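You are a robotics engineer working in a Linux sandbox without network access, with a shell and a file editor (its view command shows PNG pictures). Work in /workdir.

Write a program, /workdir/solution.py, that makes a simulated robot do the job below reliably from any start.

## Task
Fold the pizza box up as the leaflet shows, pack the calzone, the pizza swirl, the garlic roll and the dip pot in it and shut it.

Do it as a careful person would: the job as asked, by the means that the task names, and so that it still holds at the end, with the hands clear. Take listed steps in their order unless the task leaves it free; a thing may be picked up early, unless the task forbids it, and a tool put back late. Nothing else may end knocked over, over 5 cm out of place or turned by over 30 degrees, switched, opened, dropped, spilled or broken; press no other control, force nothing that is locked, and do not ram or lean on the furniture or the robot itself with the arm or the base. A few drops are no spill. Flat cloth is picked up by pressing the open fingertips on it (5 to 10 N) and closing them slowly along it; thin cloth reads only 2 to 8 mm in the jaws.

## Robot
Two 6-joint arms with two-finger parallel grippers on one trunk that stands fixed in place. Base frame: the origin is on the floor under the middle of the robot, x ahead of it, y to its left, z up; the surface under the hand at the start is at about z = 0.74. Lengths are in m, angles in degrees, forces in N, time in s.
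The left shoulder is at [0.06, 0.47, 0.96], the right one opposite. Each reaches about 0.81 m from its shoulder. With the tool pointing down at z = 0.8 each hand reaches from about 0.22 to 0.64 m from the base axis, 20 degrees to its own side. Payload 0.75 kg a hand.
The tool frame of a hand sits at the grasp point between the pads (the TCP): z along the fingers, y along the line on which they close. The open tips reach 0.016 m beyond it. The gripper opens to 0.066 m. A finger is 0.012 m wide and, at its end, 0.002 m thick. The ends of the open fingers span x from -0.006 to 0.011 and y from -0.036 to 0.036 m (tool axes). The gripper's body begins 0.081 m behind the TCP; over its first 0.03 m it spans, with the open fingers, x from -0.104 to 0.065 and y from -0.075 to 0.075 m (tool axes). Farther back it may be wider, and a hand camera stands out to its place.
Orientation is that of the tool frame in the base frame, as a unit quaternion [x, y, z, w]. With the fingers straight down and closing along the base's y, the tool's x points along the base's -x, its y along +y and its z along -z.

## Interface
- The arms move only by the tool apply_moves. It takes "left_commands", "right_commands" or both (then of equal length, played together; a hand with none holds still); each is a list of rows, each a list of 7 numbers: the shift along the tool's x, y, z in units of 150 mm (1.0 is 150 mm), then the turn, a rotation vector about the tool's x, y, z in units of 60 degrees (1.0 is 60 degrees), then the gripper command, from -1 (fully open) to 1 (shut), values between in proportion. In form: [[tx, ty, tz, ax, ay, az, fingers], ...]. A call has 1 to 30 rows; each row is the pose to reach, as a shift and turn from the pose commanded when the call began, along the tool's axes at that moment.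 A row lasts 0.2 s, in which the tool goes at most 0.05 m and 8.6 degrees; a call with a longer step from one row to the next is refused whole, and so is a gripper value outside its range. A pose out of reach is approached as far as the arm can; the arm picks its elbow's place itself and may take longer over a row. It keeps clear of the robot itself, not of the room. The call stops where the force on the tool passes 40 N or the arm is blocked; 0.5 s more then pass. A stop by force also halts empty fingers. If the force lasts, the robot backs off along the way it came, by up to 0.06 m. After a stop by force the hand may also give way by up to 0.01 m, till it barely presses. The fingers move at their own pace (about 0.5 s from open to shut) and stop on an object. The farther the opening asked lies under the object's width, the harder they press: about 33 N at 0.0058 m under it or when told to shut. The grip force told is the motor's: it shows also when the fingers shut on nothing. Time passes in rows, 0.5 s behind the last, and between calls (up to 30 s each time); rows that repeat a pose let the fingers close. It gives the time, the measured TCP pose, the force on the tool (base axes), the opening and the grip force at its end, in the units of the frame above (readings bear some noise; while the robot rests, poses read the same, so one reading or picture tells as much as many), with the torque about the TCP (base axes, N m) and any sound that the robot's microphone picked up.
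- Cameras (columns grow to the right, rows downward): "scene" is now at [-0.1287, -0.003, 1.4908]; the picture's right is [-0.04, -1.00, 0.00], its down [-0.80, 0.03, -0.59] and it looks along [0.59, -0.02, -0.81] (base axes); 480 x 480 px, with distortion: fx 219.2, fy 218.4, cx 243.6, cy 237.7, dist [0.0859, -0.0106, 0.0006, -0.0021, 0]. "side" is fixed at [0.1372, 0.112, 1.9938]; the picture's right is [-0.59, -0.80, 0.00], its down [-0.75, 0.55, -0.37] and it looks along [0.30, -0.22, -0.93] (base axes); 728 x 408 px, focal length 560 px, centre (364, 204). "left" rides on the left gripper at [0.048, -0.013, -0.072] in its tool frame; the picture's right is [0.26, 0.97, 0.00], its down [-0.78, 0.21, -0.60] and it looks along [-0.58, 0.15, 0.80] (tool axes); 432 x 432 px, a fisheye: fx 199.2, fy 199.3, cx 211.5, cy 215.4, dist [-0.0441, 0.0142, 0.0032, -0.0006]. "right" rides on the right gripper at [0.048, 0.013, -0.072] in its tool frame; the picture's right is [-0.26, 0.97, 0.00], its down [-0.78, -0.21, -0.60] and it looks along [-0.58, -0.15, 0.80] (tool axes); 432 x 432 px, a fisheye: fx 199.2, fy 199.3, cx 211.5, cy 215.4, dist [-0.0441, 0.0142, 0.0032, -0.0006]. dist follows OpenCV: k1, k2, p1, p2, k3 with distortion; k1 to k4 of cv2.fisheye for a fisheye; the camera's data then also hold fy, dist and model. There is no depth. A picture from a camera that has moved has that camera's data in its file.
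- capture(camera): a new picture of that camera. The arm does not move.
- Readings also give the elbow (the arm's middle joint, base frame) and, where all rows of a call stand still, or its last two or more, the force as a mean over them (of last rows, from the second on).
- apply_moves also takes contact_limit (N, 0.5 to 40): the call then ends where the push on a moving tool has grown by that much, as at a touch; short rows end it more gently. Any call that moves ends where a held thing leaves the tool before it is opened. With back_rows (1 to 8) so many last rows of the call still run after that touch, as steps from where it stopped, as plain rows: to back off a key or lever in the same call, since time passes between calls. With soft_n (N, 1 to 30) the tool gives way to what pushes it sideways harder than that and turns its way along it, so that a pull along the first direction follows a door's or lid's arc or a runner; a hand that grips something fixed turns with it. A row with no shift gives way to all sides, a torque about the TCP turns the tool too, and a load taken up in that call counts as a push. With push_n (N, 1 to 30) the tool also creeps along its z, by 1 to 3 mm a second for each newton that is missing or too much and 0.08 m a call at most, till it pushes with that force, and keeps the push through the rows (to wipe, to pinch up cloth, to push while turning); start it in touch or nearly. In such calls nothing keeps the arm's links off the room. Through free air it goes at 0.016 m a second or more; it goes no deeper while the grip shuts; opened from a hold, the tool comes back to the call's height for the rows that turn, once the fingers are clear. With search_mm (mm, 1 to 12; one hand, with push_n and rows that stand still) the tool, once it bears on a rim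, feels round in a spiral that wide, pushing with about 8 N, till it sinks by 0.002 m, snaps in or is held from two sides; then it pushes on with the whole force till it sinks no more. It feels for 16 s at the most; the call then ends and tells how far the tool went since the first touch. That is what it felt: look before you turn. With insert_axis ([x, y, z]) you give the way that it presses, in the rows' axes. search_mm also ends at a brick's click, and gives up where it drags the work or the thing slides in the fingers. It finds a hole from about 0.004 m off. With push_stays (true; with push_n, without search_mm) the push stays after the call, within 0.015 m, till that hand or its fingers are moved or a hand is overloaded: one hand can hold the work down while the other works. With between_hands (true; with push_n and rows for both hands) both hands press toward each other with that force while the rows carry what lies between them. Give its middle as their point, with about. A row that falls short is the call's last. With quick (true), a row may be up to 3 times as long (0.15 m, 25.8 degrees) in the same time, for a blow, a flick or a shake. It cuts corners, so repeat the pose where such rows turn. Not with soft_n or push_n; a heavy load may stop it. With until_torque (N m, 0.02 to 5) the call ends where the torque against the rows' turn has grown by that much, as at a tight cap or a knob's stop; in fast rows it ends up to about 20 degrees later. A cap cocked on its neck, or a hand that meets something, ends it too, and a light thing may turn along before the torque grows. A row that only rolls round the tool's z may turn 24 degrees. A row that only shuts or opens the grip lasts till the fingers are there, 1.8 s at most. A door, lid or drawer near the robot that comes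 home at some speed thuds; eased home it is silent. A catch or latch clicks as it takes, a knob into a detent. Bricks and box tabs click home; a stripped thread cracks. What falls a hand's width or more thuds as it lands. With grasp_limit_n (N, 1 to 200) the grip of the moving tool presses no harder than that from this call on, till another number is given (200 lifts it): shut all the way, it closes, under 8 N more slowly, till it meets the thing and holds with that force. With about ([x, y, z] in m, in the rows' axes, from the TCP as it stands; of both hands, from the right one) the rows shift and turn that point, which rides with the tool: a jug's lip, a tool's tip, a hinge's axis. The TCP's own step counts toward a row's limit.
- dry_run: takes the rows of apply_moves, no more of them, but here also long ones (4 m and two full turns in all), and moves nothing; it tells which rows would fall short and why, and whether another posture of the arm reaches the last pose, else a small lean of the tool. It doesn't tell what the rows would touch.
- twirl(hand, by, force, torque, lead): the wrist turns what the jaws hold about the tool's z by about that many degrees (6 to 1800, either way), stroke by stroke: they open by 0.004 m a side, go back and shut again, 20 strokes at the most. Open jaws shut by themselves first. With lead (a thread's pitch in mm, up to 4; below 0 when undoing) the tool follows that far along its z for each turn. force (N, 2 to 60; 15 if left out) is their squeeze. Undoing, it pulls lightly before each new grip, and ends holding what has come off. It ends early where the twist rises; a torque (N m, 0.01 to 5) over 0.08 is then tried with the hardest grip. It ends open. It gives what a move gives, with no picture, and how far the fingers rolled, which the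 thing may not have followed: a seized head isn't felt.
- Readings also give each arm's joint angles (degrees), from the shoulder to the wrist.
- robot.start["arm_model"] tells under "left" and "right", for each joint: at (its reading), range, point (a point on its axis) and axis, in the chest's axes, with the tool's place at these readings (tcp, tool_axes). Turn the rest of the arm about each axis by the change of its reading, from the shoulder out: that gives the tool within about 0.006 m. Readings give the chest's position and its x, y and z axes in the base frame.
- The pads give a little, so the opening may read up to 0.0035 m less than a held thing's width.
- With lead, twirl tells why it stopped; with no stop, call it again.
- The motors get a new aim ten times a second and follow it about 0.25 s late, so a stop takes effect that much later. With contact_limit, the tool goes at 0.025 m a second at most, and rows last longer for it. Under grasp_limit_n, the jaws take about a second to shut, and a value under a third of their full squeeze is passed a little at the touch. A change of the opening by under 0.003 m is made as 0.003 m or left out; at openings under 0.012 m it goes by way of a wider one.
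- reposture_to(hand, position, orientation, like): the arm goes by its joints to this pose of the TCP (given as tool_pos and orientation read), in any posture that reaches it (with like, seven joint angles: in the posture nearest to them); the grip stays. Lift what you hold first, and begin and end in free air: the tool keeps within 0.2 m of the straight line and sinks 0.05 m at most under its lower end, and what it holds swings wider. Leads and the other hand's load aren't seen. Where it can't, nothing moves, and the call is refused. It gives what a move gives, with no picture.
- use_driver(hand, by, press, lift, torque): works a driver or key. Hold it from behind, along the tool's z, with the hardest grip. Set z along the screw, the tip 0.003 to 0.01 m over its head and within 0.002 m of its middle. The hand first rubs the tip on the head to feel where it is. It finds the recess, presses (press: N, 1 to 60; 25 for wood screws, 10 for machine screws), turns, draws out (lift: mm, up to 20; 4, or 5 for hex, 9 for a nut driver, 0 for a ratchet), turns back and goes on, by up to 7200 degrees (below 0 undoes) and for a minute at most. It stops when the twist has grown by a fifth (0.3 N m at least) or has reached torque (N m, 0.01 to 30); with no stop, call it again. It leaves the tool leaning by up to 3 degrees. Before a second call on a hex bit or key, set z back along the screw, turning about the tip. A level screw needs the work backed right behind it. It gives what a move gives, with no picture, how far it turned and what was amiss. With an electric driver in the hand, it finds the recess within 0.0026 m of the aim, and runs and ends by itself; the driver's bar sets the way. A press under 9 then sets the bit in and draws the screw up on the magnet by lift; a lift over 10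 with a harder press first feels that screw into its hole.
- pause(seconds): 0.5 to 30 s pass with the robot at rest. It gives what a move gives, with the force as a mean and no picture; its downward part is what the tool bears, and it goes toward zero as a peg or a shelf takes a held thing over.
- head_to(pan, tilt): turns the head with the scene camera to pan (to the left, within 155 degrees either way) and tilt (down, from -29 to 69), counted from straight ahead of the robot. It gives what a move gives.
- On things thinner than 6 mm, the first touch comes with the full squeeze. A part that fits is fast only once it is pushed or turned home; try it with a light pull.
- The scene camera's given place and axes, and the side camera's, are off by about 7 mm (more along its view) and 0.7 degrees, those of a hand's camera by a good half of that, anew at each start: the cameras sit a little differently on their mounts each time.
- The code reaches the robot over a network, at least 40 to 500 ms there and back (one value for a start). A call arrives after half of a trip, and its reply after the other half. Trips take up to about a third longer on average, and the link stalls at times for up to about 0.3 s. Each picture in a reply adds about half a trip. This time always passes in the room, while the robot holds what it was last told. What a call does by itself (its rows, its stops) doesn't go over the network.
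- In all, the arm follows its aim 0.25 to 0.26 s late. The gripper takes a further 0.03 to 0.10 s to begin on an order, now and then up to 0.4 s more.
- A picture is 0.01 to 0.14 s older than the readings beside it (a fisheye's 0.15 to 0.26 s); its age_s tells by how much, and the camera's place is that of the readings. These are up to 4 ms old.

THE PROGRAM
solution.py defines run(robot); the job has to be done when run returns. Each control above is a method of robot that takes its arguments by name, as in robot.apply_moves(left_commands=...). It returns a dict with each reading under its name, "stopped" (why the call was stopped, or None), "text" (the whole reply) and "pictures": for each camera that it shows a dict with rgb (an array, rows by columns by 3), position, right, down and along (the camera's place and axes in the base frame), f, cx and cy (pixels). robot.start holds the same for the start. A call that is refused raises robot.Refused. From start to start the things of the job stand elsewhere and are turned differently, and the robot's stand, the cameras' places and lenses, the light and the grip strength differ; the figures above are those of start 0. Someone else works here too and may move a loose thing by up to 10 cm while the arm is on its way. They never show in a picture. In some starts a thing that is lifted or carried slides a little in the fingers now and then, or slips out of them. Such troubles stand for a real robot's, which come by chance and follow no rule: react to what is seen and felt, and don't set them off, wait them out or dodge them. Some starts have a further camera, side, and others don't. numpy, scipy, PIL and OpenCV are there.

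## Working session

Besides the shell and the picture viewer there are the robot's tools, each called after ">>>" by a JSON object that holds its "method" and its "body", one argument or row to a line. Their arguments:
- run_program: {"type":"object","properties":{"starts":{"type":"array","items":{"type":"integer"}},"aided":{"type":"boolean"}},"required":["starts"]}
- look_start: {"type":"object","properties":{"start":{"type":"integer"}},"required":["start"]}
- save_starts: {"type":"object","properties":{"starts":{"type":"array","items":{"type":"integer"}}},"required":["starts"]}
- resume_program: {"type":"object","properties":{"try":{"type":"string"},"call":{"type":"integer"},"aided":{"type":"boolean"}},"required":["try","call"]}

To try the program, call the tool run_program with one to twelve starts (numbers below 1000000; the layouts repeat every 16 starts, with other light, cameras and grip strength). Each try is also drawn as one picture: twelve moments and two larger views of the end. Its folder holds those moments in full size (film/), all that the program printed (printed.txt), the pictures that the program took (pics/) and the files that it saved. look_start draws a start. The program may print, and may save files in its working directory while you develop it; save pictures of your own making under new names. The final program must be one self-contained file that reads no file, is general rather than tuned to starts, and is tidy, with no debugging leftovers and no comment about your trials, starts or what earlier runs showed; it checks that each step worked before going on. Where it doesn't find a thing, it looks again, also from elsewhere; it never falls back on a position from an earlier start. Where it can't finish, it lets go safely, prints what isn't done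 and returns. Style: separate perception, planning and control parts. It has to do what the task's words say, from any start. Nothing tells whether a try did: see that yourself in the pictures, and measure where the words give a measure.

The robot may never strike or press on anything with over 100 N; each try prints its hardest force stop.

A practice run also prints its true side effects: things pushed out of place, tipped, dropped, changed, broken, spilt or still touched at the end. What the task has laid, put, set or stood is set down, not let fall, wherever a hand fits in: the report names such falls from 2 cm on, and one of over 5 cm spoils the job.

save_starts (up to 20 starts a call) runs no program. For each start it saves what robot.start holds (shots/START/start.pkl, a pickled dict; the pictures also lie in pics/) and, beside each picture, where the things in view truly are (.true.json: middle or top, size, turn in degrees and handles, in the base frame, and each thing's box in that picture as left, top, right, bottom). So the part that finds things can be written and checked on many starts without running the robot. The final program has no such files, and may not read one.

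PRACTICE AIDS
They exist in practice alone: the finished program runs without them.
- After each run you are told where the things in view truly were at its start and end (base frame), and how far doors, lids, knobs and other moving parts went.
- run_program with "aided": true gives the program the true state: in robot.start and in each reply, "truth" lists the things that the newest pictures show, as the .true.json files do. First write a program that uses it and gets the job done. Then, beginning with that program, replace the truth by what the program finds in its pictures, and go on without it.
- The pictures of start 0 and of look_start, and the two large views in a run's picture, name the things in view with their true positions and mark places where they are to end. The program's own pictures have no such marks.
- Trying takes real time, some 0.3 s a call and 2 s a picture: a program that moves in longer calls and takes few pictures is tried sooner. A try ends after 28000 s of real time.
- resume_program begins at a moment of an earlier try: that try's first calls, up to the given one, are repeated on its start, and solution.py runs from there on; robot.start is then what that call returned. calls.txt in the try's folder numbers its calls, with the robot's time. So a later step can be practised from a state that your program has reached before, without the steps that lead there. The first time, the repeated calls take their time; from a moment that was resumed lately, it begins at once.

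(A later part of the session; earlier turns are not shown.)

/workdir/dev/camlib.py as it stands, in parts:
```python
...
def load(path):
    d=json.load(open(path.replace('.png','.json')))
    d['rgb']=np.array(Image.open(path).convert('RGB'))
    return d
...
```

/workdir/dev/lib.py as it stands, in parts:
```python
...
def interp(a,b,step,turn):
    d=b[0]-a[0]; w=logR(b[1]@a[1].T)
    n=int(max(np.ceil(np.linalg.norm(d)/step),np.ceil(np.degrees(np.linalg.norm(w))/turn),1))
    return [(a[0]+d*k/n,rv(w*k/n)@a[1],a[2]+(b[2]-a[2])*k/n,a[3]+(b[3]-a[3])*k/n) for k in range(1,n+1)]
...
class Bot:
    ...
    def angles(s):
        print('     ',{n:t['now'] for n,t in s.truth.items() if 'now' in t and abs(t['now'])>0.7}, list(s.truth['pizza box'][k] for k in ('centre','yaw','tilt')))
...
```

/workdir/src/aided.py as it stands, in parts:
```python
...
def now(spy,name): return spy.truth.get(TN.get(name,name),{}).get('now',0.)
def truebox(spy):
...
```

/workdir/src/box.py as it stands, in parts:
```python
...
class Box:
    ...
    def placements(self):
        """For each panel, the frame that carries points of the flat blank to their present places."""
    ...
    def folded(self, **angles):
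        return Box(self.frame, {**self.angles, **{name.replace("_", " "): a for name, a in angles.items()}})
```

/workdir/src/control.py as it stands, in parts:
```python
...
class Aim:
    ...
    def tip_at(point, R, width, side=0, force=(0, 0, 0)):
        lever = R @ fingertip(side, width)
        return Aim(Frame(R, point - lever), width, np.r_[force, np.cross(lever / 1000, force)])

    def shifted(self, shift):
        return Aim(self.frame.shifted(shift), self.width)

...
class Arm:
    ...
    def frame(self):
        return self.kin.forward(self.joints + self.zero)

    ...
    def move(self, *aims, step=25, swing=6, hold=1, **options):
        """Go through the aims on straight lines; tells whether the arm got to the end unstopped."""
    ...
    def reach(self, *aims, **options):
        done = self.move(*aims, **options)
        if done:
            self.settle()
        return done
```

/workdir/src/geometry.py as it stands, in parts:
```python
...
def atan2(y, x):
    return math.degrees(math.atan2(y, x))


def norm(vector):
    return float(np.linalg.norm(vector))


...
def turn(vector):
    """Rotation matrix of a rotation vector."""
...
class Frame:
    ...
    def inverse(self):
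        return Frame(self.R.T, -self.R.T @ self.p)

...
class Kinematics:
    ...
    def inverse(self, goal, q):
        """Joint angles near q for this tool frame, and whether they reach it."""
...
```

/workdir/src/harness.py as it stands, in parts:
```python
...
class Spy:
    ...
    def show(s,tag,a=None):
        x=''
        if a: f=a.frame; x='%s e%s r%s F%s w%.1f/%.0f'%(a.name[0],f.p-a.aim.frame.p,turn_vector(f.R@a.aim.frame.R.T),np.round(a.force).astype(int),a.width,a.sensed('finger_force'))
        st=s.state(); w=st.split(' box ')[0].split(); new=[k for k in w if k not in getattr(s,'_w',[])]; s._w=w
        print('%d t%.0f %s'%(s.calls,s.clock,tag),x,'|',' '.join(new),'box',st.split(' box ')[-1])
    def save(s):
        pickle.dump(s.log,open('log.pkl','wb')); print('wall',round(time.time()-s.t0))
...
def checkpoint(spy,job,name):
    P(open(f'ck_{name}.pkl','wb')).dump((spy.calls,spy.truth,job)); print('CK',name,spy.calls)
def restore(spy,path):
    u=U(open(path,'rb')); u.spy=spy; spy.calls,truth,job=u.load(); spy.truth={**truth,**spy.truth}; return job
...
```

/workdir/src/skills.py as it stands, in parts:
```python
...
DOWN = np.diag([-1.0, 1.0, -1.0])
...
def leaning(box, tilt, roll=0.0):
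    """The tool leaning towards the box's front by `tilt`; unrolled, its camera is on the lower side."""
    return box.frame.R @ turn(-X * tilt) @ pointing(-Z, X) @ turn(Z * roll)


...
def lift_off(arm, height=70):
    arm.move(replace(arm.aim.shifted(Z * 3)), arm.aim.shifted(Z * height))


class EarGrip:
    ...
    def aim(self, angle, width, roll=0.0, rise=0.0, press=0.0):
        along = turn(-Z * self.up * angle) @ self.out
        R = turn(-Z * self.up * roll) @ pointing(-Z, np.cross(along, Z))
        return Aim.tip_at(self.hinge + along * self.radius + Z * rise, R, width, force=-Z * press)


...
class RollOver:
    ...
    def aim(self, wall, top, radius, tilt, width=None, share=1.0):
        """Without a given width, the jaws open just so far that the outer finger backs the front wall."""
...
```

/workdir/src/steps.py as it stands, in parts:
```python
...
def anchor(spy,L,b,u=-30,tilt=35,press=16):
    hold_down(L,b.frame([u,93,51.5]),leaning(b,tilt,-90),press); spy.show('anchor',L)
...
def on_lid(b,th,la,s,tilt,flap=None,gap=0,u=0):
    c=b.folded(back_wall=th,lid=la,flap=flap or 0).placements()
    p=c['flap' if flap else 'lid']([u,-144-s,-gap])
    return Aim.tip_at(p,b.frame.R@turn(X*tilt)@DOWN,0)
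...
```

```bash
cd /workdir; cat src/steps.py src/harness.py src/aided.py
```

```text
from skills import *
from aided import *
def over(spy,arm,name,outer,goal,place,waits,depth=14):
    spy.capture(camera='side'); b=truebox(spy); a=b.angles[name]
    for slant in (0,10,-10,20,-20):
        s=Straddle(arm,Box(place,b.angles).crease(name),PANELS[name].length,outer,slant); e=arm.ease(s.gripping(80,depth),s.gripping(goal,depth,50))
        if e>13: break
    print('slant',slant,e); s.crease=b.crease(name)
    arm.fly(s.on_flap(a,30,-8,30,-1).shifted(Z*70)); s.pinch(a,depth,-8)
    s.crease=Box(place,b.angles).crease(name)
    for wait,press in waits:
        arm.move(s.gripping(85,depth))
        way=[s.gripping(a,depth,min(a-90,50),press*((a-85)/(goal-85))**2) for a in np.linspace(90,goal,12)]
        arm.move(*way); spy.show('over',arm)
        while wait>0: arm.reply=spy.pause(seconds=min(wait,10)); wait-=10; spy.show('held',arm)
        arm.move(*way[::-1])
        arm.move(replace(arm.aim,width=24),hold=5)
    arm.move(arm.aim.shifted(Z*50)); spy.show('left',arm)
def ear(spy,arm,name,goal,wait):
    b=truebox(spy); g=EarGrip(b,name); a0=b.angles[name]
    for roll in (0,180,15,195,30,210):
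        q0=arm.posture(g.aim(a0,0,roll).frame); r=roll%180
        if q0 is not None and abs(q0[5])<172 and arm.solve([g.aim(a,0,roll-r) for a in np.arange(a0+r,goal+5,6)],q0): break
    else: raise Failure('ear')
    flip=roll-r
    arm.fly(g.aim(a0,24,roll,70)); arm.reach(g.aim(a0,24,roll,24)); arm.reach(g.aim(a0,24,roll),step=12)
    arm.move(*[g.aim(a0+r*s,24-16*s,roll-r*s) for s in (.25,.5,.75,1)],g.aim(a0+r,0,flip),hold=4,grasp_limit_n=200)
    arm.move(*[g.aim(a,0,flip,0,2) for a in np.linspace(a0+r,goal,28)[1:]],swing=8); spy.show('at %d'%goal,arm)
    if wait: arm.reply=spy.pause(seconds=wait)
    arm.move(*[g.aim(a,0,flip) for a in np.linspace(goal,84,12)[1:]],swing=8)
    arm.move(g.aim(84,16,flip),hold=2); arm.move(g.aim(84,16,flip,70)); spy.show('left',arm)
def levers(spy,arm,name,outer,goal=44):
    for k in range(7):
        spy.capture(camera='side'); b=truebox(spy); ang=b.angles[name]
        if ang>goal: return
        for slant in (0,10,-10,20,-20):
            s=Straddle(arm,b.crease(name),PANELS[name].length,outer,slant); e=arm.ease(s.standing(18,0,60),s.standing(18,33,50))
            if e>13: break
        print('slant',slant,e)
        if k==0: arm.fly(s.standing(18,0,60,80))
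        s.lever(ang); spy.show('lever '+name)
    raise Failure('lever')
def anchor(spy,L,b,u=-30,tilt=35,press=16):
    hold_down(L,b.frame([u,93,51.5]),leaning(b,tilt,-90),press); spy.show('anchor',L)
def carry(spy,R,name,outer,place):
    spy.capture(camera='side'); b=truebox(spy); a=b.angles[name]
    s=Straddle(R,b.crease(name),PANELS[name].length,outer)
    R.fly(s.on_flap(a,20,0,30,-1).shifted(Z*70)); s.pinch(a,20,0)
    s.crease=Box(place,b.angles).crease(name); R.reach(s.gripping(90,20))
    R.move(replace(R.aim,width=24),hold=4); R.move(R.aim.shifted(Z*60))
def on_lid(b,th,la,s,tilt,flap=None,gap=0,u=0):
    c=b.folded(back_wall=th,lid=la,flap=flap or 0).placements()
    p=c['flap' if flap else 'lid']([u,-144-s,-gap])
    return Aim.tip_at(p,b.frame.R@turn(X*tilt)@DOWN,0)
def raise_lid(spy,L,R):
    spy.capture(camera='side'); b=truebox(spy); place=b.frame; a=b.angles['flap']; s=Straddle(R,b.crease('flap'),39,-1); depth=18
    def grip(th,la,f):
        s.crease=Box(place,b.angles).folded(back_wall=th,lid=la).crease('flap'); return s.gripping(f,depth)
    def way(*keys): return [grip(*(np.array(p)+(np.array(q)-p)*t)) for p,q in zip(keys,keys[1:]) for t in np.arange(1,9)/8]
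    def look(tag):
        spy.capture(camera='side'); spy.capture(camera='scene'); spy.show(tag,R)
    keys=[(0,0,70),(30,8,50),(60,8,25),(91,8,5),(91,38,-15),(88,22,0),(60,16,45),(35,5,129),(46,15,76)]
    print('ease',R.ease(*way(*keys))); s.crease=b.crease('flap')
    R.fly(s.on_flap(a,20,-15,30,-1).shifted(Z*70)); s.pinch(a,depth,-15); look('placed')
    if R.sensed('finger_force')<15: R.move(replace(R.aim,width=14),hold=3); R.move(replace(R.aim,width=0),hold=5); look('again')
    hold_down(L,truebox(spy).frame([-30,20,3]),leaning(b,38,-90),12); spy.show('anchor',L)
    for p,q in zip(keys,keys[1:]):
        R.move(*way(p,q)); look(str(q))
        if q[2] in(-15,129): R.reply=spy.pause(seconds=10)
    R.move(replace(R.aim,width=24),hold=4); R.move(R.aim.shifted(-R.aim.frame.R[:,2]*50)); lift_off(L,100); look('raised')
    assert now(spy,'lid')>3
def shut(spy,L,R,tilt=38):
    spy.capture(camera='side'); b=truebox(spy); a=b.angles['flap']; th0,la0=b.angles['back wall'],b.angles['lid']
    def look(tag,arm):
        r=spy.capture(camera='side'); spy.show(tag+' hinge v %d'%truebox(spy).frame.inverse()(1000*np.array(spy.truth['lid']['pivot']))[1],arm)
    anchor(spy,L,b,-35,tilt,12); back=-b.frame.R[:,1]
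    way=[on_lid(b,th,la0,140,np.interp(th,[40,90],[60,50]),u=40) for th in np.linspace(th0,90,9)]
    R.fly(way[0].shifted(back*70+Z*60)); R.reach(way[0].shifted(back*40)); R.move(*way[:4]); look('third',R); R.move(*way[4:]); look('up',R)
    push=lambda la: on_lid(b,90,la,140+la/8,np.interp(la,[20,60],[50,40]),u=40)
    R.move(*[push(la) for la in (22,30,38)]); look('38',R); R.move(*[push(la) for la in (45,52)]); look('52',R)
    horn=lambda v,z: Aim.tip_at(b.frame([-35,v,z]),leaning(b,tilt,-90),0)
    L.move(horn(93,57)); L.move(horn(82,55),horn(76,45)); L.reach(horn(81,46)); look('hooked',L)
    checkpoint(spy,(L,R),'c')
    for la in (60,66,69,72,75,78,81,83):
        R.move(push(la),step=5); look(str(la),L)
    checkpoint(spy,(L,R),'d')
    L.move(L.aim.shifted(-L.aim.frame.R[:,2]*20),L.aim.shifted(-L.aim.frame.R[:,2]*60),step=5); look('out',L)
    R.move(push(90),replace(push(90),wrench=np.r_[0,0,-5,0,0,0]),step=5,hold=3); look('home',R)
    lift_off(R,80); look('off',R)
    for k in range(3): L.reply=spy.pause(seconds=10); look('wait',L)
    print(spy.truth['lid']['now'],spy.truth['back wall']['now'])
import pickle, time, os, sys
from geometry import *
np.set_printoptions(precision=1,suppress=True,linewidth=200)
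CAL={9:dict(right=([-0.54,-0.44,0.73,1.77,-0.61,-4.25],[-8.59,-4.99,6.49,-0.28,-0.01,-0.03]),left=([-0.53,-0.06,0.13,0.78,0.65,1.22],[5.79,0.39,-4.85,-0.53,-0.04,-0.1])),
     3:dict(right=([0.63,0.14,0.25,-1.82,-0.63,4.88],[4.2,0.44,-6.61,0.12,-0.7,0.15]),left=([1.49,0.87,-0.95,-3.57,-0.87,-0.87],[3.47,1.76,-4.98,-0.38,0.15,0.3]))}
SHORT={'right side':'nS','left side':'fS','right front ear':'nFE','left front ear':'fFE','right back ear':'nBE','left back ear':'fBE','front wall':'FW','wall top':'WT','inner wall':'IW','back wall':'BW','lid':'LID','right lid wing':'nW','left lid wing':'fW','lid flap':'FL'}
class Spy:
    def __init__(s,robot,calls=0):
        s.r=robot; s.start=robot.start; s.Refused=robot.Refused; s.calls=calls; s.truth={}; s.log=[]; s.t0=time.time(); s.clock=0; s.note('start',{},robot.start)
    def note(s,name,kw,r):
        for t in r.get('truth') or []: s.truth[t['name'].replace('pizza box ','')]=t
        s.clock=r.get('clock',s.clock); s.log.append((s.calls,name,kw,r))
        if r.get('stopped'): print('STOP',s.calls,r['stopped'][:110])
        for l in r.get('text','').split('\n'):
            if any(k in l for k in('sound','heard','short','clear of')): print('  TEXT',s.calls,l[:200])
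    def __getattr__(s,name):
        if name.startswith('_'): raise AttributeError(name)
        def f(**kw):
            r=getattr(s.r,name)(**kw); s.calls+=1; s.note(name,kw,r); return r
        return f
    def state(s):
        t=s.truth.get('pizza box')
        if not t: return ''
        return ' '.join('%s=%.0f'%(SHORT.get(n,n),t['now']) for n,t in s.truth.items() if 'now' in t and abs(t['now'])>0.9)+' box %d %d %d yaw %d tilt %d'%(*[round(1000*v) for v in t['centre']],(t['yaw']+360)%360-180,t['tilt'])
    def show(s,tag,a=None):
        x=''
        if a: f=a.frame; x='%s e%s r%s F%s w%.1f/%.0f'%(a.name[0],f.p-a.aim.frame.p,turn_vector(f.R@a.aim.frame.R.T),np.round(a.force).astype(int),a.width,a.sensed('finger_force'))
        st=s.state(); w=st.split(' box ')[0].split(); new=[k for k in w if k not in getattr(s,'_w',[])]; s._w=w
        print('%d t%.0f %s'%(s.calls,s.clock,tag),x,'|',' '.join(new),'box',st.split(' box ')[-1])
    def save(s):
        pickle.dump(s.log,open('log.pkl','wb')); print('wall',round(time.time()-s.t0))
class P(pickle.Pickler):
    def persistent_id(s,o): return 'robot' if isinstance(o,Spy) else None
class U(pickle.Unpickler):
    def persistent_load(s,i): return s.spy
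def checkpoint(spy,job,name):
    P(open(f'ck_{name}.pkl','wb')).dump((spy.calls,spy.truth,job)); print('CK',name,spy.calls)
def restore(spy,path):
    u=U(open(path,'rb')); u.spy=spy; spy.calls,truth,job=u.load(); spy.truth={**truth,**spy.truth}; return job
def adopt(robot,start,calls):
    from control import Arm
    st=pickle.load(open(f'/workdir/shots/{start}/start.pkl','rb'))
    spy=Spy(robot,calls); spy.start={**st,**robot.start,'arm_model':st['arm_model']}
    A={h:Arm(spy,h) for h in('left','right')}
    for h,a in A.items():
        a.calibrate(np.array(CAL[start][h][0])); c=a.commanded
        a.reply=spy.reposture_to(hand=h,position=list(c.p/1000),orientation=list(Rotation.from_matrix(c.R).as_quat()),like=list(a.sensed('joint angles')))
    spy.capture(camera='side')
    return spy,A['left'],A['right']
from box import *
from harness import *
TN={'near side':'right side','far side':'left side','near front ear':'right front ear','far front ear':'left front ear','near back ear':'right back ear','far back ear':'left back ear','near wing':'right lid wing','far wing':'left lid wing','flap':'lid flap'}
def now(spy,name): return spy.truth.get(TN.get(name,name),{}).get('now',0.)
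def truebox(spy):
    t=spy.truth['pizza box']; c=1000*np.array(t['centre']); yaw=t['yaw']+180
    fresh={x['name'].replace('pizza box ',''):x for x in spy.log[-1][3].get('truth') or []}
    a,b=[fresh.get(n) for n in('right side','left side')]
    if a and b:
        d=np.array(b['pivot'])-a['pivot']; y2=atan2(d[1],d[0]); yaw+=np.clip((y2-yaw+180)%360-180,-.5,.5)
    b=Box(Frame(turn(Z*yaw),[c[0],c[1],TABLE]))
    for n in b.angles: b.angles[n]=now(spy,n)
    return b
```

```bash
cd /workdir; cat runs/046_start9/solution.py; echo ------; cat runs/047_start9/solution.py; echo -----; cat runs/045_start9/solution.py; echo; cat runs/046_start9/printed.txt | tail -40; ls runs/046_start9 runs/046_start9/film
```

```text
import sys; sys.path.insert(0,'/workdir/src')
from steps import *
def run(robot):
    spy=Spy(robot)
    try: go(spy)
    finally: spy.save()
def go(spy):
    L,R=restore(spy,'/workdir/runs/045_start9/ck_c.pkl')
    def look(tag,arm):
        r=spy.capture(camera='side'); spy.show(tag+' hinge v %d'%truebox(spy).frame.inverse()(1000*np.array(spy.truth['lid']['pivot']))[1],arm)
    L.move(L.aim.shifted(-L.aim.frame.R[:,2]*25),L.aim.shifted([0,70,40]))
    spy.capture(camera='side'); b=truebox(spy); a=b.angles['flap']
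    push=lambda la: on_lid(b,90,la,140+la/8,np.interp(la,[20,60],[50,40]),u=40)
    R.move(push(56),push(62),push(70)); look('70',R)
    b=truebox(spy)
    def tuck(la,f,t=20,tilt=55):
        return Aim.tip_at(b.folded(back_wall=90,lid=la,flap=f).placements()['flap']([-25,-328-t,-1]),leaning(b,tilt,-90),0)
    c=tuck(69,a+3); L.reach(c.shifted([0,40,45])); L.reach(c.shifted([0,12,10])); L.reach(c,step=6); look('touch',L)
    stop=lambda gap,up=0: Aim.tip_at(b.frame([-25,-98-gap,38+up]),b.frame.R@turn(X*35)@DOWN,0)
    R.move(R.aim.shifted(Z*15),stop(30,90)); look('R off',L); R.move(stop(30)); R.reach(stop(1),step=10); look('stop',R)
    checkpoint(spy,(L,R),'a')
    for la,f in [(70,85),(71,97),(73,110),(77,108),(81,104)]:
        L.move(tuck(la,f),step=4); look(str((la,f)),L)
    L.move(L.aim.shifted([0,15,8]),step=4); look('let go',L)
    L.reply=spy.pause(seconds=5); look('wait',L)
    L.move(L.aim.shifted([0,40,50]))
    home=lambda la: on_lid(b,90,la,168,30)
    R.move(stop(15),stop(15,80),home(72)); R.move(home(80),home(90),replace(home(90),wrench=np.r_[0,0,-5,0,0,0]),step=5,hold=3); look('home',R)
    lift_off(R,80); look('off',R)
    for k in range(3): L.reply=spy.pause(seconds=20); look('wait',L); print(spy.truth['lid']['now'],spy.truth['back wall']['now'],spy.truth['lid flap']['now'])
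------
import sys; sys.path.insert(0,'/workdir/src')
from steps import *
def run(robot):
    spy=Spy(robot)
    try: go(spy)
    finally: spy.save()
def go(spy):
    L,R=restore(spy,'/workdir/runs/046_start9/ck_a.pkl')
    def look(tag,arm):
        r=spy.capture(camera='side'); spy.show(tag+' hinge v %d'%truebox(spy).frame.inverse()(1000*np.array(spy.truth['lid']['pivot']))[1],arm)
    spy.capture(camera='side'); b=truebox(spy); a=b.angles['flap']
    def corner(la,a,t,tilt=35,u=-25,gap=0,w=None):
        c=b.folded(back_wall=90,lid=la,flap=a).placements()
        D=c['flap']([u,-328-t,0]); R=leaning(b,tilt,-90); side=int(np.sign(R[2,1])); n=c['lid'].R[:,2]
        w=w or ((c['lid']([u,-300,-gap])-D)@n)/(side*R[:,1]@n)
        return Aim.tip_at(D,R,w,-side)
    L.move(corner(68,78,24,62,w=1),corner(68,78,24,62,w=34),step=3,swing=3,hold=3); look('open',L)
    L.move(corner(68,78,24,35,gap=2),swing=3,hold=2); look('corner',L); spy.capture(camera='left')
    stop=lambda gap,up=0: Aim.tip_at(b.frame([-25,-98-gap,38+up]),b.frame.R@turn(X*35)@DOWN,0)
    for la,f in [(69,86),(70,93),(71,100),(72,110),(76,110),(80,106)]:
        L.move(corner(la,f,23,gap=1),step=4); look(str((la,f)),L)
        assert now(spy,'lid')>60
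    checkpoint(spy,(L,R),'a')
    U=lambda la: b.folded(back_wall=90,lid=la).placements()['lid']([-25,-328+20,0]); Rr=leaning(b,20,-90)
    side=int(np.sign(-Rr[:,1]@b.frame.R[:,1]))
    L.move(Aim.tip_at(U(80),Rr,40,side),Aim.tip_at(U(81),Rr,50,side),step=4,swing=3); look('let go',L)
    L.move(Aim.tip_at(U(90),Rr,50,side),Aim.tip_at(U(90),Rr,50,side,-Z*5),step=6,swing=3,hold=4); look('home',L)
    R.move(stop(25),stop(25,100)); lift_off(L,80); look('off',L)
    for k in range(3): L.reply=spy.pause(seconds=20); look('wait',L); print(spy.truth['lid']['now'],spy.truth['back wall']['now'],spy.truth['lid flap']['now'])
-----
import sys; sys.path.insert(0,'/workdir/src')
from steps import *
def run(robot):
    spy=Spy(robot)
    try: go(spy)
    finally: spy.save()
def go(spy):
    L,R=restore(spy,'/workdir/runs/041_start9/ck_a.pkl')
    raise_lid(spy,L,R); checkpoint(spy,(L,R),'b')
    R.fly(Aim.tip_at(np.array([360,-480,1020]),turn(X*50)@DOWN,0))
    shut(spy,L,R)

799 t1520 70 hinge v -96 r e[ 1.7 -2.3  0.5] r[-0.4 -0.6 -0.1] F[-6 -8  4] w0.0/23 | fS=89 fBE=90 fFE=90 FW=90 BW=90 WT=81 IW=98 nS=90 fW=90 nBE=90 LID=67 nFE=90 nW=89 FL=74 box 322 -93 741 yaw 2 tilt 0
809 t1532 touch hinge v -96 l e[ 1.1 -0.2 -0.1] r[-0.1  0.1  0.3] F[1 0 2] w0.0/22 | LID=68 FL=75 box 324 -94 741 yaw 3 tilt 0
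811 t1534 R off hinge v -96 l e[ 1.1 -0.2 -0.1] r[-0.1  0.1  0.3] F[1 0 2] w0.0/22 | LID=67 FL=74 box 323 -94 741 yaw 3 tilt 0
816 t1540 stop hinge v -96 r e[-2.7 -0.1 -1.5] r[-0.2  0.3  0.9] F[ 1 -1  3] w0.0/23 | FL=78 box 323 -94 741 yaw 3 tilt 0
CK a 816
818 t1542 (70, 85) hinge v -96 l e[ 0.2 -0.4  1.3] r[-0.2  0.3 -0. ] F[-4  7  5] w0.0/22 | LID=68 FL=82 box 323 -94 741 yaw 3 tilt 0
820 t1543 (71, 97) hinge v -123 l e[-0.9 -0.9  0.4] r[-0.1  0.  -0.4] F[-2  4  5] w0.0/22 | BW=57 LID=39 box 324 -69 741 yaw 1 tilt 0
822 t1545 (73, 110) hinge v -123 l e[-0.9 -0.7  0.1] r[ 0.   0.2 -0.4] F[-4  5  5] w0.0/21 |  box 324 -69 741 yaw 1 tilt 0
824 t1547 (77, 108) hinge v -123 l e[-0.3  0.7 -0.7] r[-0.1  0.1 -0.2] F[ 1 -1  5] w0.0/22 |  box 324 -69 741 yaw 1 tilt 0
826 t1549 (81, 104) hinge v -123 l e[-0.1  0.9 -1.3] r[ 0.   0.2 -0.2] F[-1  0  4] w0.0/22 |  box 324 -69 741 yaw 1 tilt 0
828 t1551 let go hinge v -123 l e[-0.6  1.7 -3.1] r[ 0.5  0.1 -0.3] F[ 3 -7 -6] w0.0/22 |  box 324 -69 741 yaw 1 tilt 0
830 t1557 wait hinge v -122 l e[-0.5  2.2 -2.6] r[ 0.5  0.1 -0.3] F[ 4 -6 -6] w0.0/22 |  box 324 -69 741 yaw 1 tilt 0
STOP 833 stopped in row 10 (right hand): the force on the tool passed its limit at 40 N (the readings are from after th
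wall 26
Traceback (most recent call last):
  File "solution.py", line 5, in run
    try: go(spy)
         ~~^^^^^
  File "solution.py", line 28, in go
    R.move(stop(15),stop(15,80),home(72)); R.move(home(80),home(90),replace(home(90),wrench=np.r_[0,0,-5,0,0,0]),step=5,hold=3); look('home',R)
                                           ~~~~~~^^^^^^^^^^^^^^^^^^^^^^^^^^^^^^^^^^^^^^^^^^^^^^^^^^^^^^^^^^^^^^^^^^^^^^^^^^^^^^
  File "/workdir/src/control.py", line 156, in move
    return self.play(path, angles, hold, **options)
           ~~~~~~~~~^^^^^^^^^^^^^^^^^^^^^^^^^^^^^^^
  File "/workdir/src/control.py", line 167, in play
    return self.send(rows + rows[-1:] * hold, **options)
           ~~~~~~~~~^^^^^^^^^^^^^^^^^^^^^^^^^^^^^^^^^^^^
  File "/workdir/src/control.py", line 185, in send
    if STRICT: raise Failure("stopped")
               ^^^^^^^^^^^^^^^^^^^^^^^^
geometry.Failure: stopped
runs/046_start9:
calls.txt
ck_a.pkl
film
film.png
log.pkl
pics
printed.txt
solution.py

runs/046_start9/film:
00_1408s.png
01_1408s.png
02_1484s.png
03_1484s.png
04_1484s.png
05_1484s.png
06_1562s.png
07_1562s.png
08_1562s.png
09_1562s.png
10_1565s.png
11_1565s.png
```

View /workdir/start0/pics/000_scene.png

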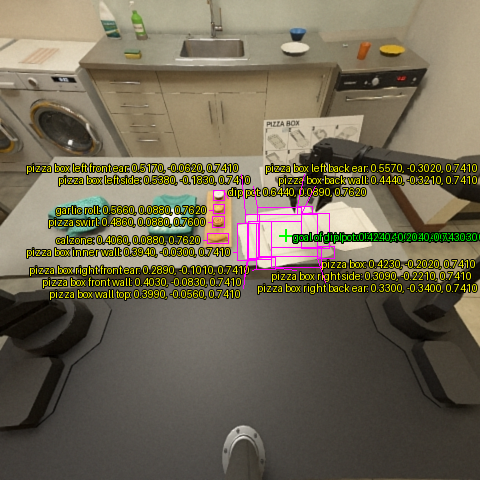

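```bash
cd /workdir; cat runs/047_start9/printed.txt | cut -c1-220 | head -20; ls runs/047_start9/pics; python3 - <<'E'
import pickle
log=pickle.load(open('runs/047_start9/log.pkl','rb'))
for c,n,kw,r in log:
    if n=='capture' and r.get('truth'):
        t={x['name'].replace('pizza box ',''):x for x in r['truth']}
        print(c,{k:[round(1000*v) for v in t[k]['pivot']] for k in('lid','lid flap','wall top','back wall') if k in t})
print(t['lid'])
print(t.get('pizza box'))
E
```

```text
819 t1544 open hinge v -96 l e[ 0.1  0.7 -2.6] r[ 0.2 -0.2 -0.3] F[ 1  1 -6] w34.0/0 | fS=89 fBE=90 fFE=90 FW=90 BW=90 WT=81 IW=98 nS=90 fW=90 nBE=90 LID=65 nFE=90 nW=89 FL=85 box 322 -94 741 yaw 3 tilt 0
821 t1547 corner hinge v -100 l e[ 9.3  9.  -1.9] r[ 0.9 -0.1  0.5] F[-4 17  5] w33.0/0 | fBE=89 BW=85 nBE=89 LID=74 FL=80 box 329 -96 742 yaw 1 tilt 0
824 t1549 (69, 86) hinge v -103 l e[ 9.   8.1 -0.9] r[ 0.6 -0.2  0.5] F[-4 16  8] w29.2/0 | LID=78 FL=79 box 328 -97 748 yaw 1 tilt 4
826 t1551 (70, 93) hinge v -105 l e[ 9.  10.2 -2. ] r[0.8 0.1 0.5] F[-5 17  8] w28.9/0 | LID=81 box 328 -97 752 yaw 1 tilt 6
828 t1552 (71, 100) hinge v -103 l e[11.3 11.4 -2. ] r[ 1.3 -0.1  0.6] F[-4 24  8] w30.3/0 |  box 331 -101 750 yaw 0 tilt 5
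830 t1554 (72, 110) hinge v -103 l e[12.3 15.  -3.6] r[1.5 0.1 0.7] F[-6 25 10] w30.3/0 | LID=82 box 332 -103 747 yaw 0 tilt 3
832 t1556 (76, 110) hinge v -100 l e[15.5 15.2 -1.4] r[0.9 0.  1.3] F[ 0 15 12] w30.3/0 |  box 334 -107 741 yaw 0 tilt 0
834 t1557 (80, 106) hinge v -100 l e[17.5 13.   8.7] r[ 0.3 -0.2  1.2] F[-2 19 22] w33.7/0 | FW=89 FL=78 box 336 -109 741 yaw -1 tilt 0
CK a 834
836 t1560 let go hinge v -100 l e[17.1  5.3 10.4] r[-0.7 -0.9  1.6] F[ 6 -2  8] w49.6/0 |  box 335 -108 741 yaw -1 tilt 0
STOP 837 stopped in row 6 (left hand): the force on the tool passed its limit at 50 N (the readings are from after the 
wall 18
Traceback (most recent call last):
  File "solution.py", line 5, in run
    try: go(spy)
         ~~^^^^^
897_side.json
897_side.png
898_side.json
898_side.png
900_side.json
900_side.png
902_side.json
902_side.png
903_left.json
903_left.png
905_side.json
905_side.png
907_side.json
907_side.png
909_side.json
909_side.png
911_side.json
911_side.png
913_side.json
913_side.png
915_side.json
915_side.png
917_side.json
917_side.png
817 {'lid': [328, -190, 789], 'lid flap': [319, -21, 860], 'wall top': [318, 3, 789], 'back wall': [328, -190, 741]}
819 {'lid': [327, -190, 789], 'lid flap': [319, -25, 867], 'wall top': [317, 3, 789], 'back wall': [327, -190, 741]}
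821 {'lid': [329, -197, 789], 'lid flap': [328, -27, 857], 'wall top': [328, 1, 790], 'back wall': [329, -193, 741]}
822 {'lid': [329, -197, 789], 'lid flap': [328, -27, 857], 'wall top': [328, 1, 790]}
824 {'lid': [330, -200, 789], 'lid flap': [327, -28, 852], 'wall top': [327, -3, 803]}
826 {'lid': [330, -202, 789], 'lid flap': [328, -28, 847], 'wall top': [327, -6, 810]}
828 {'lid': [332, -204, 789], 'lid flap': [330, -30, 843], 'wall top': [330, -8, 806]}
830 {'lid': [333, -206, 789], 'lid flap': [331, -29, 838], 'wall top': [331, -9, 800]}
832 {'lid': [333, -207, 789], 'lid flap': [335, -28, 829], 'wall top': [335, -10, 790]}
834 {'lid': [335, -209, 789], 'lid flap': [336, -30, 829], 'wall top': [337, -12, 789]}
836 {'lid': [334, -208, 789], 'lid flap': [336, -29, 828], 'wall top': [336, -11, 789]}
{'name': 'pizza box lid', 'centre': [0.335, -0.118, 0.809], 'moves': 'turns', 'axis': [-1.0, 0.01, 0.0], 'pivot': [0.334, -0.208, 0.789], 'now': 81.5, 'shut_open': [90.0, 0.0]}
{'name': 'pizza box', 'centre': [0.335, -0.108, 0.741], 'size': [0.183, 0.193, 0.003], 'yaw': 179.0, 'tilt': 0, 'foot_top_z': [0.74, 0.743]}
```

```bash
cd /workdir; python3 - <<'E'
from PIL import Image
import glob
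a=Image.open('runs/047_start9/pics/903_left.png').resize((648,648))
ims=[Image.open(f'runs/047_start9/pics/{n}_side.png') for n in (900,902,907,911)]
print(ims[0].size)
import json,numpy as np
c=json.load(open('runs/047_start9/pics/902_side.json')); print(c)
p=np.array([.325,-.07,.83])-c['position']; x=c['cx']+c['f']*(p@c['right'])/(p@c['along']); y=c['cy']+c['f']*(p@c['down'])/(p@c['along'])
m=Image.new('RGB',(648*2,648)); m.paste(a,(0,0))
for i,im in enumerate(ims): m.paste(im.crop((int(x-81),int(y-81),int(x+81),int(y+81))).resize((324,324),Image.BICUBIC),(648+324*(i%2),324*(i//2)))
m.save('/tmp/m.png')
E
```

```text
(728, 408)
{'position': [0.2355, -0.1987, 1.7934], 'right': [0.4759, -0.8795, 0.0], 'down': [-0.8576, -0.4641, -0.2219], 'along': [0.1951, 0.1056, -0.9751], 'f': 437.8, 'cx': 364.0, 'cy': 204.0, 'age_s': 0.095}
```

View /tmp/m.png

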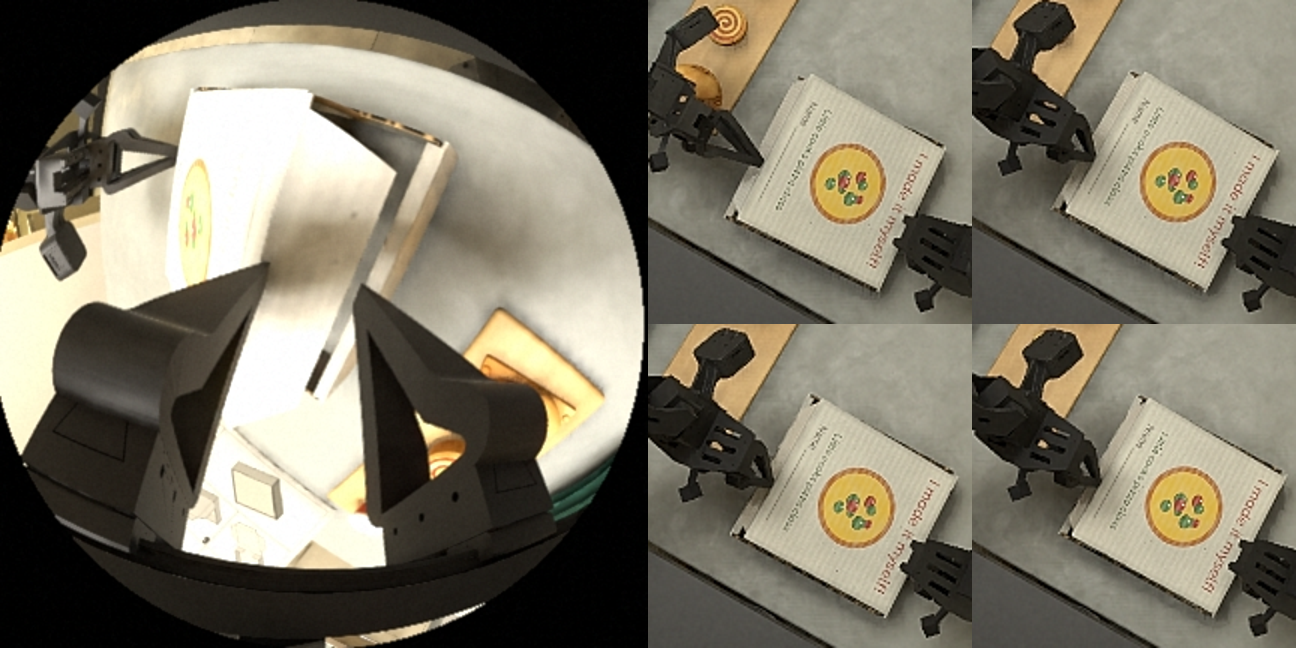

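```bash
cd /workdir; cat > solution.py <<'E'
import sys; sys.path.insert(0,'/workdir/src')
from steps import *
def run(robot):
    spy=Spy(robot)
    try: go(spy)
    finally: spy.save()
def go(spy):
    L,R=restore(spy,'/workdir/runs/045_start9/ck_b.pkl')
    R.fly(Aim.tip_at(np.array([360,-480,1020]),turn(X*50)@DOWN,0))
    def look(tag,arm):
        r=spy.capture(camera='side'); h=truebox(spy).frame.inverse(); spy.show(tag+' hinge v %d corner %s'%(h(1000*np.array(spy.truth['lid']['pivot']))[1],h(1000*np.array(spy.truth['lid flap']['pivot']))[1:]),arm)
    spy.capture(camera='side'); b=truebox(spy); a=b.angles['flap']; th0,la0=b.angles['back wall'],b.angles['lid']
    anchor(spy,L,b,-35,38,12); back=-b.frame.R[:,1]
    way=[on_lid(b,th,la0,95,np.interp(th,[40,90],[65,55]),u=20) for th in np.linspace(th0,90,9)]
    R.fly(way[0].shifted(back*70+Z*60)); R.reach(way[0].shifted(back*40)); R.move(*way); look('up',R)
    push=lambda la: on_lid(b,90,la,95,55,u=20)
    R.move(*[push(la) for la in (22,30,38,45)]); look('45',R)
    L.move(L.aim.shifted(Z*4)); L.move(L.aim.shifted([0,60,60]))
    R.move(*[push(la) for la in (52,60,68)]); look('68',R)
    checkpoint(spy,(L,R),'a')
    b=truebox(spy)
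    def corner(la,f,d=33,t=22,tilt=None,w=None,u=-15,press=0):
        c=b.folded(back_wall=90,lid=la,flap=f).placements()
        U=c['lid']([u,-328+d,0]); D=c['flap']([u,-328-t,0]); e=(D-U)@b.frame.R
        if tilt is None: tilt=atan2(-e[2],e[1]); w=norm(e)
        Rr=leaning(b,tilt,-90); side=int(np.sign(-Rr[:,1]@b.frame.R[:,1]))
        return Aim.tip_at(U,Rr,w,side,-Z*press)
    c=corner(69,a,tilt=8,w=62); L.reach(c.shifted([0,20,60])); L.reach(c.shifted([0,3,15])); L.reach(c,step=6); look('touch',L); spy.capture(camera='left')
    stop=lambda gap,up=0: Aim.tip_at(b.frame([-15,-98-gap,40+up]),b.frame.R@turn(X*50)@DOWN,0)
    R.move(R.aim.shifted(Z*10+back*10),stop(30,40)); look('R off',L); R.move(stop(20)); R.reach(stop(1),step=10); look('stop',R)
    for la,f in [(70,80),(71,92),(72,102),(73,112),(77,112),(80,110)]:
        L.move(corner(la,f),step=4,swing=3,hold=2); look(str((la,f)),L)
        assert now(spy,'lid')>60
    spy.capture(camera='left'); checkpoint(spy,(L,R),'b')
    L.move(corner(81,90,tilt=10,w=45),corner(82,90,tilt=8,w=62),step=4,swing=3,hold=2); look('let go',L)
    L.move(corner(90,90,tilt=8,w=62),corner(90,90,tilt=8,w=62,press=6),step=6,swing=3,hold=4); look('home',L)
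    R.move(stop(25),stop(25,100)); lift_off(L,80); look('off',L)
    for k in range(3): L.reply=spy.pause(seconds=20); look('wait',L); print(spy.truth['lid']['now'],spy.truth['back wall']['now'],spy.truth['lid flap']['now'])
E
```

```text
(no output)
```

>>> {"method": "resume_program", "body": {
  "try": "045_start9",
  "call": 770,
  "aided": true
}}

```text
start 9: the program ran to its end; ended at 1618 s after 63 calls; force stops 0; side effects: none; picture: runs/048_start9/film.png
truly, at the start (base frame, m): pizza box middle [0.403, -0.21, 0.741], turned 172.0 degrees; calzone middle [0.349, 0.12, 0.762], turned -84.0 degrees; pizza box inside top [0.403, -0.211, 0.743], turned 172.0 degrees; pizza swirl middle [0.429, 0.12, 0.76], turned -50.0 degrees; garlic roll middle [0.509, 0.121, 0.762], turned -90.0 degrees; dip pot middle [0.587, 0.122, 0.762], turned -80.0 degrees; cooling board middle [0.469, 0.121, 0.745], turned -90.0 degrees; folded class t-shirt middle [0.426, 0.323, 0.791], turned -90.0 degrees; pizza box right front ear middle [0.307, -0.072, 0.741], turned to -0.0 degrees (shut 90.0, open 0.0); folded class t-shirt middle [0.428, 0.33, 0.771], turned -89.0 degrees; pizza box right side middle [0.289, -0.193, 0.741], turned to 0.0 degrees (shut 90.0, open 0.0); pizza box inner wall middle [0.429, -0.036, 0.741], turned to 0.0 degrees (shut 90.0, open 0.0); folded class t-shirt middle [0.416, 0.324, 0.75], turned -91.0 degrees; pizza box wall top middle [0.425, -0.063, 0.741], turned to -0.0 degrees (shut 90.0, open 0.0); pizza box front wall middle [0.421, -0.09, 0.741], turned to -0.0 degrees (shut 90.0, open 0.0); pizza box right back ear middle [0.272, -0.312, 0.741], turned to 0.0 degrees (shut 90.0, open 0.0)
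truly, at the end (base frame, m): pizza box middle [0.315, -0.099, 0.741], turned -179.0 degrees; calzone middle [0.348, 0.122, 0.762], turned -84.0 degrees; pizza box inside top [0.315, -0.1, 0.743], turned -179.0 degrees; pizza swirl middle [0.428, 0.122, 0.76], turned -50.0 degrees; garlic roll middle [0.508, 0.123, 0.762], turned -90.0 degrees; dip pot middle [0.586, 0.123, 0.762], turned -80.0 degrees; pizza box wall top middle [0.313, -0.005, 0.79], turned to 80.8 degrees (shut 90.0, open 0.0); pizza box inner wall middle [0.313, -0.009, 0.767], turned to 98.2 degrees (shut 90.0, open 0.0); pizza box front wall middle [0.313, -0.002, 0.766], turned to 89.5 degrees (shut 90.0, open 0.0); pizza box lid flap middle [0.313, -0.013, 0.763], turned to 87.2 degrees (shut 90.0, open 0.0); pizza box lid middle [0.315, -0.105, 0.786], turned to 92.9 degrees (shut 90.0, open 0.0); pizza box back wall middle [0.317, -0.196, 0.766], turned to 89.1 degrees (shut 90.0, open 0.0); pizza box right lid wing middle [0.228, -0.104, 0.767], turned to 89.0 degrees (shut 90.0, open 0.0); pizza box right side middle [0.223, -0.101, 0.766], turned to 90.0 degrees (shut 90.0, open 0.0); pizza box left side middle [0.406, -0.097, 0.766], turned to 89.5 degrees (shut 90.0, open 0.0); cooling board middle [0.468, 0.123, 0.745], turned -90.0 degrees
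truly, parts that move: pizza box right front ear turns from 90 (shut) to 0 (open) degrees: -0 at the start, -0 to -0 on the way, -0 at the end; pizza box right side turns from 90 (shut) to 0 (open) degrees: 0 at the start, 0 to 90.1 on the way, 90 at the end; pizza box inner wall turns from 90 (shut) to 0 (open) degrees: 0 at the start, 0 to 98.4 on the way, 98.2 at the end; pizza box wall top turns from 90 (shut) to 0 (open) degrees: -0 at the start, -0 to 80.8 on the way, 80.8 at the end; pizza box front wall turns from 90 (shut) to 0 (open) degrees: -0 at the start, -0 to 89.5 on the way, 89.5 at the end; pizza box right back ear turns from 90 (shut) to 0 (open) degrees: 0 at the start, 0 to 90 on the way, 89.6 at the end; pizza box left lid wing turns from 90 (shut) to 0 (open) degrees: 90.1 at the start, 90 to 90.1 on the way, 90 at the end; pizza box lid turns from 90 (shut) to 0 (open) degrees: -0 at the start, -0 to 92.9 on the way, 92.9 at the end
3  0.7] r[-0.4 -0.5  0.1] F[-6 -5  4] w0.0/23 | BW=90 LID=42 box 316 -108 742 yaw 2 tilt 0
789 t1513 68 hinge v -96 corner [ 71. 123.] r e[ 1.1 -1.5  1.6] r[-0.3 -0.2  0. ] F[-6 -4  6] w0.0/23 | LID=66 box 316 -107 741 yaw 2 tilt 0
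CK a 789
799 t1524 touch hinge v -97 corner [ 75. 113.] l e[-0.1  0.8 -2.5] r[ 0.2 -0.1  0.3] F[ 4 -8  2] w61.9/0 | LID=69 box 316 -106 741 yaw 2 tilt 0
802 t1527 R off hinge v -97 corner [ 75. 112.] l e[-0.1  0.8 -2.5] r[ 0.2 -0.1  0.3] F[ 4 -8  2] w61.9/0 |  box 316 -106 741 yaw 2 tilt 0
807 t1532 stop hinge v -96 corner [ 75. 112.] r e[-3.2 -0.1 -0.2] r[-0.1  0.3  0.8] F[ 4  0 -3] w0.0/23 | LID=70 box 316 -106 741 yaw 2 tilt 0
809 t1534 (70, 80) hinge v -97 corner [ 77.1 106. ] l e[-1.7  0.8 -5. ] r[0.4 0.1 0. ] F[ 3 -8  1] w44.2/1 | LID=72 box 316 -108 741 yaw 2 tilt 0
811 t1536 (71, 92) hinge v -96 corner [82. 94.] l e[  0.5   2.9 -11.3] r[ 1.1  0.2 -0. ] F[  6 -12  -2] w41.5/0 | LID=76 FL=80 box 317 -109 741 yaw 2 tilt 0
813 t1538 (72, 102) hinge v -96 corner [82. 91.] l e[  1.2   3.4 -10.7] r[1.1 0.3 0.1] F[  5 -10  -2] w38.8/1 | LID=77 FL=88 box 317 -109 741 yaw 1 tilt 0
815 t1539 (73, 112) hinge v -96 corner [83. 88.] l e[  1.3   4.5 -11.7] r[1.3 0.4 0.3] F[  5 -10  -3] w36.0/1 | LID=78 FL=96 box 317 -109 741 yaw 1 tilt 0
817 t1542 (77, 112) hinge v -96 corner [85. 76.] l e[  1.2   4.  -10.5] r[1.1 0.3 0. ] F[  6 -10  -3] w36.0/0 | LID=82 FL=95 box 317 -109 741 yaw 1 tilt 0
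819 t1544 (80, 110) hinge v -96 corner [85. 70.] l e[ 1.2  3.3 -8.4] r[0.8 0.5 0.3] F[ 4 -8 -2] w36.0/0 | LID=84 FL=94 box 317 -109 741 yaw 1 tilt 0
CK b 820
822 t1547 let go hinge v -99 corner [82. 75.] l e[-0.7  0.8 -0.4] r[ 0.3 -0.1 -0.2] F[1 0 2] w62.6/0 | BW=87 LID=85 FL=91 box 316 -100 741 yaw 1 tilt 0
824 t1550 home hinge v -98 corner [85. 43.] l e[-1.5  2.7 -5.1] r[ 0.9 -0.2 -0.5] F[ 0 -2  4] w62.6/1 | fBE=91 BW=89 LID=93 FL=87 box 315 -99 741 yaw 1 tilt 0
827 t1554 off hinge v -97 corner [86. 43.] l e[ -0.8   2.1 -11.3] r[ 1.5  0.2 -0. ] F[ 1 -1 -6] w62.2/0 |  box 315 -99 741 yaw 1 tilt 0
829 t1575 wait hinge v -97 corner [86. 43.] l e[ 0.5  0.4 -5.4] r[ 0.9 -0.2  0.1] F[ 1 -2 -4] w62.2/0 | fBE=90 box 315 -99 741 yaw 1 tilt 0
92.9 89.1 87.2
831 t1596 wait hinge v -97 corner [86. 43.] l e[ 1.   0.6 -3.1] r[ 0.6 -0.3  0.2] F[ 3 -5 -1] w62.2/0 |  box 315 -99 741 yaw 1 tilt 0
92.9 89.1 87.2
833 t1617 wait hinge v -97 corner [86. 43.] l e[ 1.1  0.7 -1.7] r[ 0.5 -0.3  0.2] F[ 2 -3 -1] w62.2/0 |  box 315 -99 741 yaw 1 tilt 0
92.9 89.1 87.2
wall 53
```

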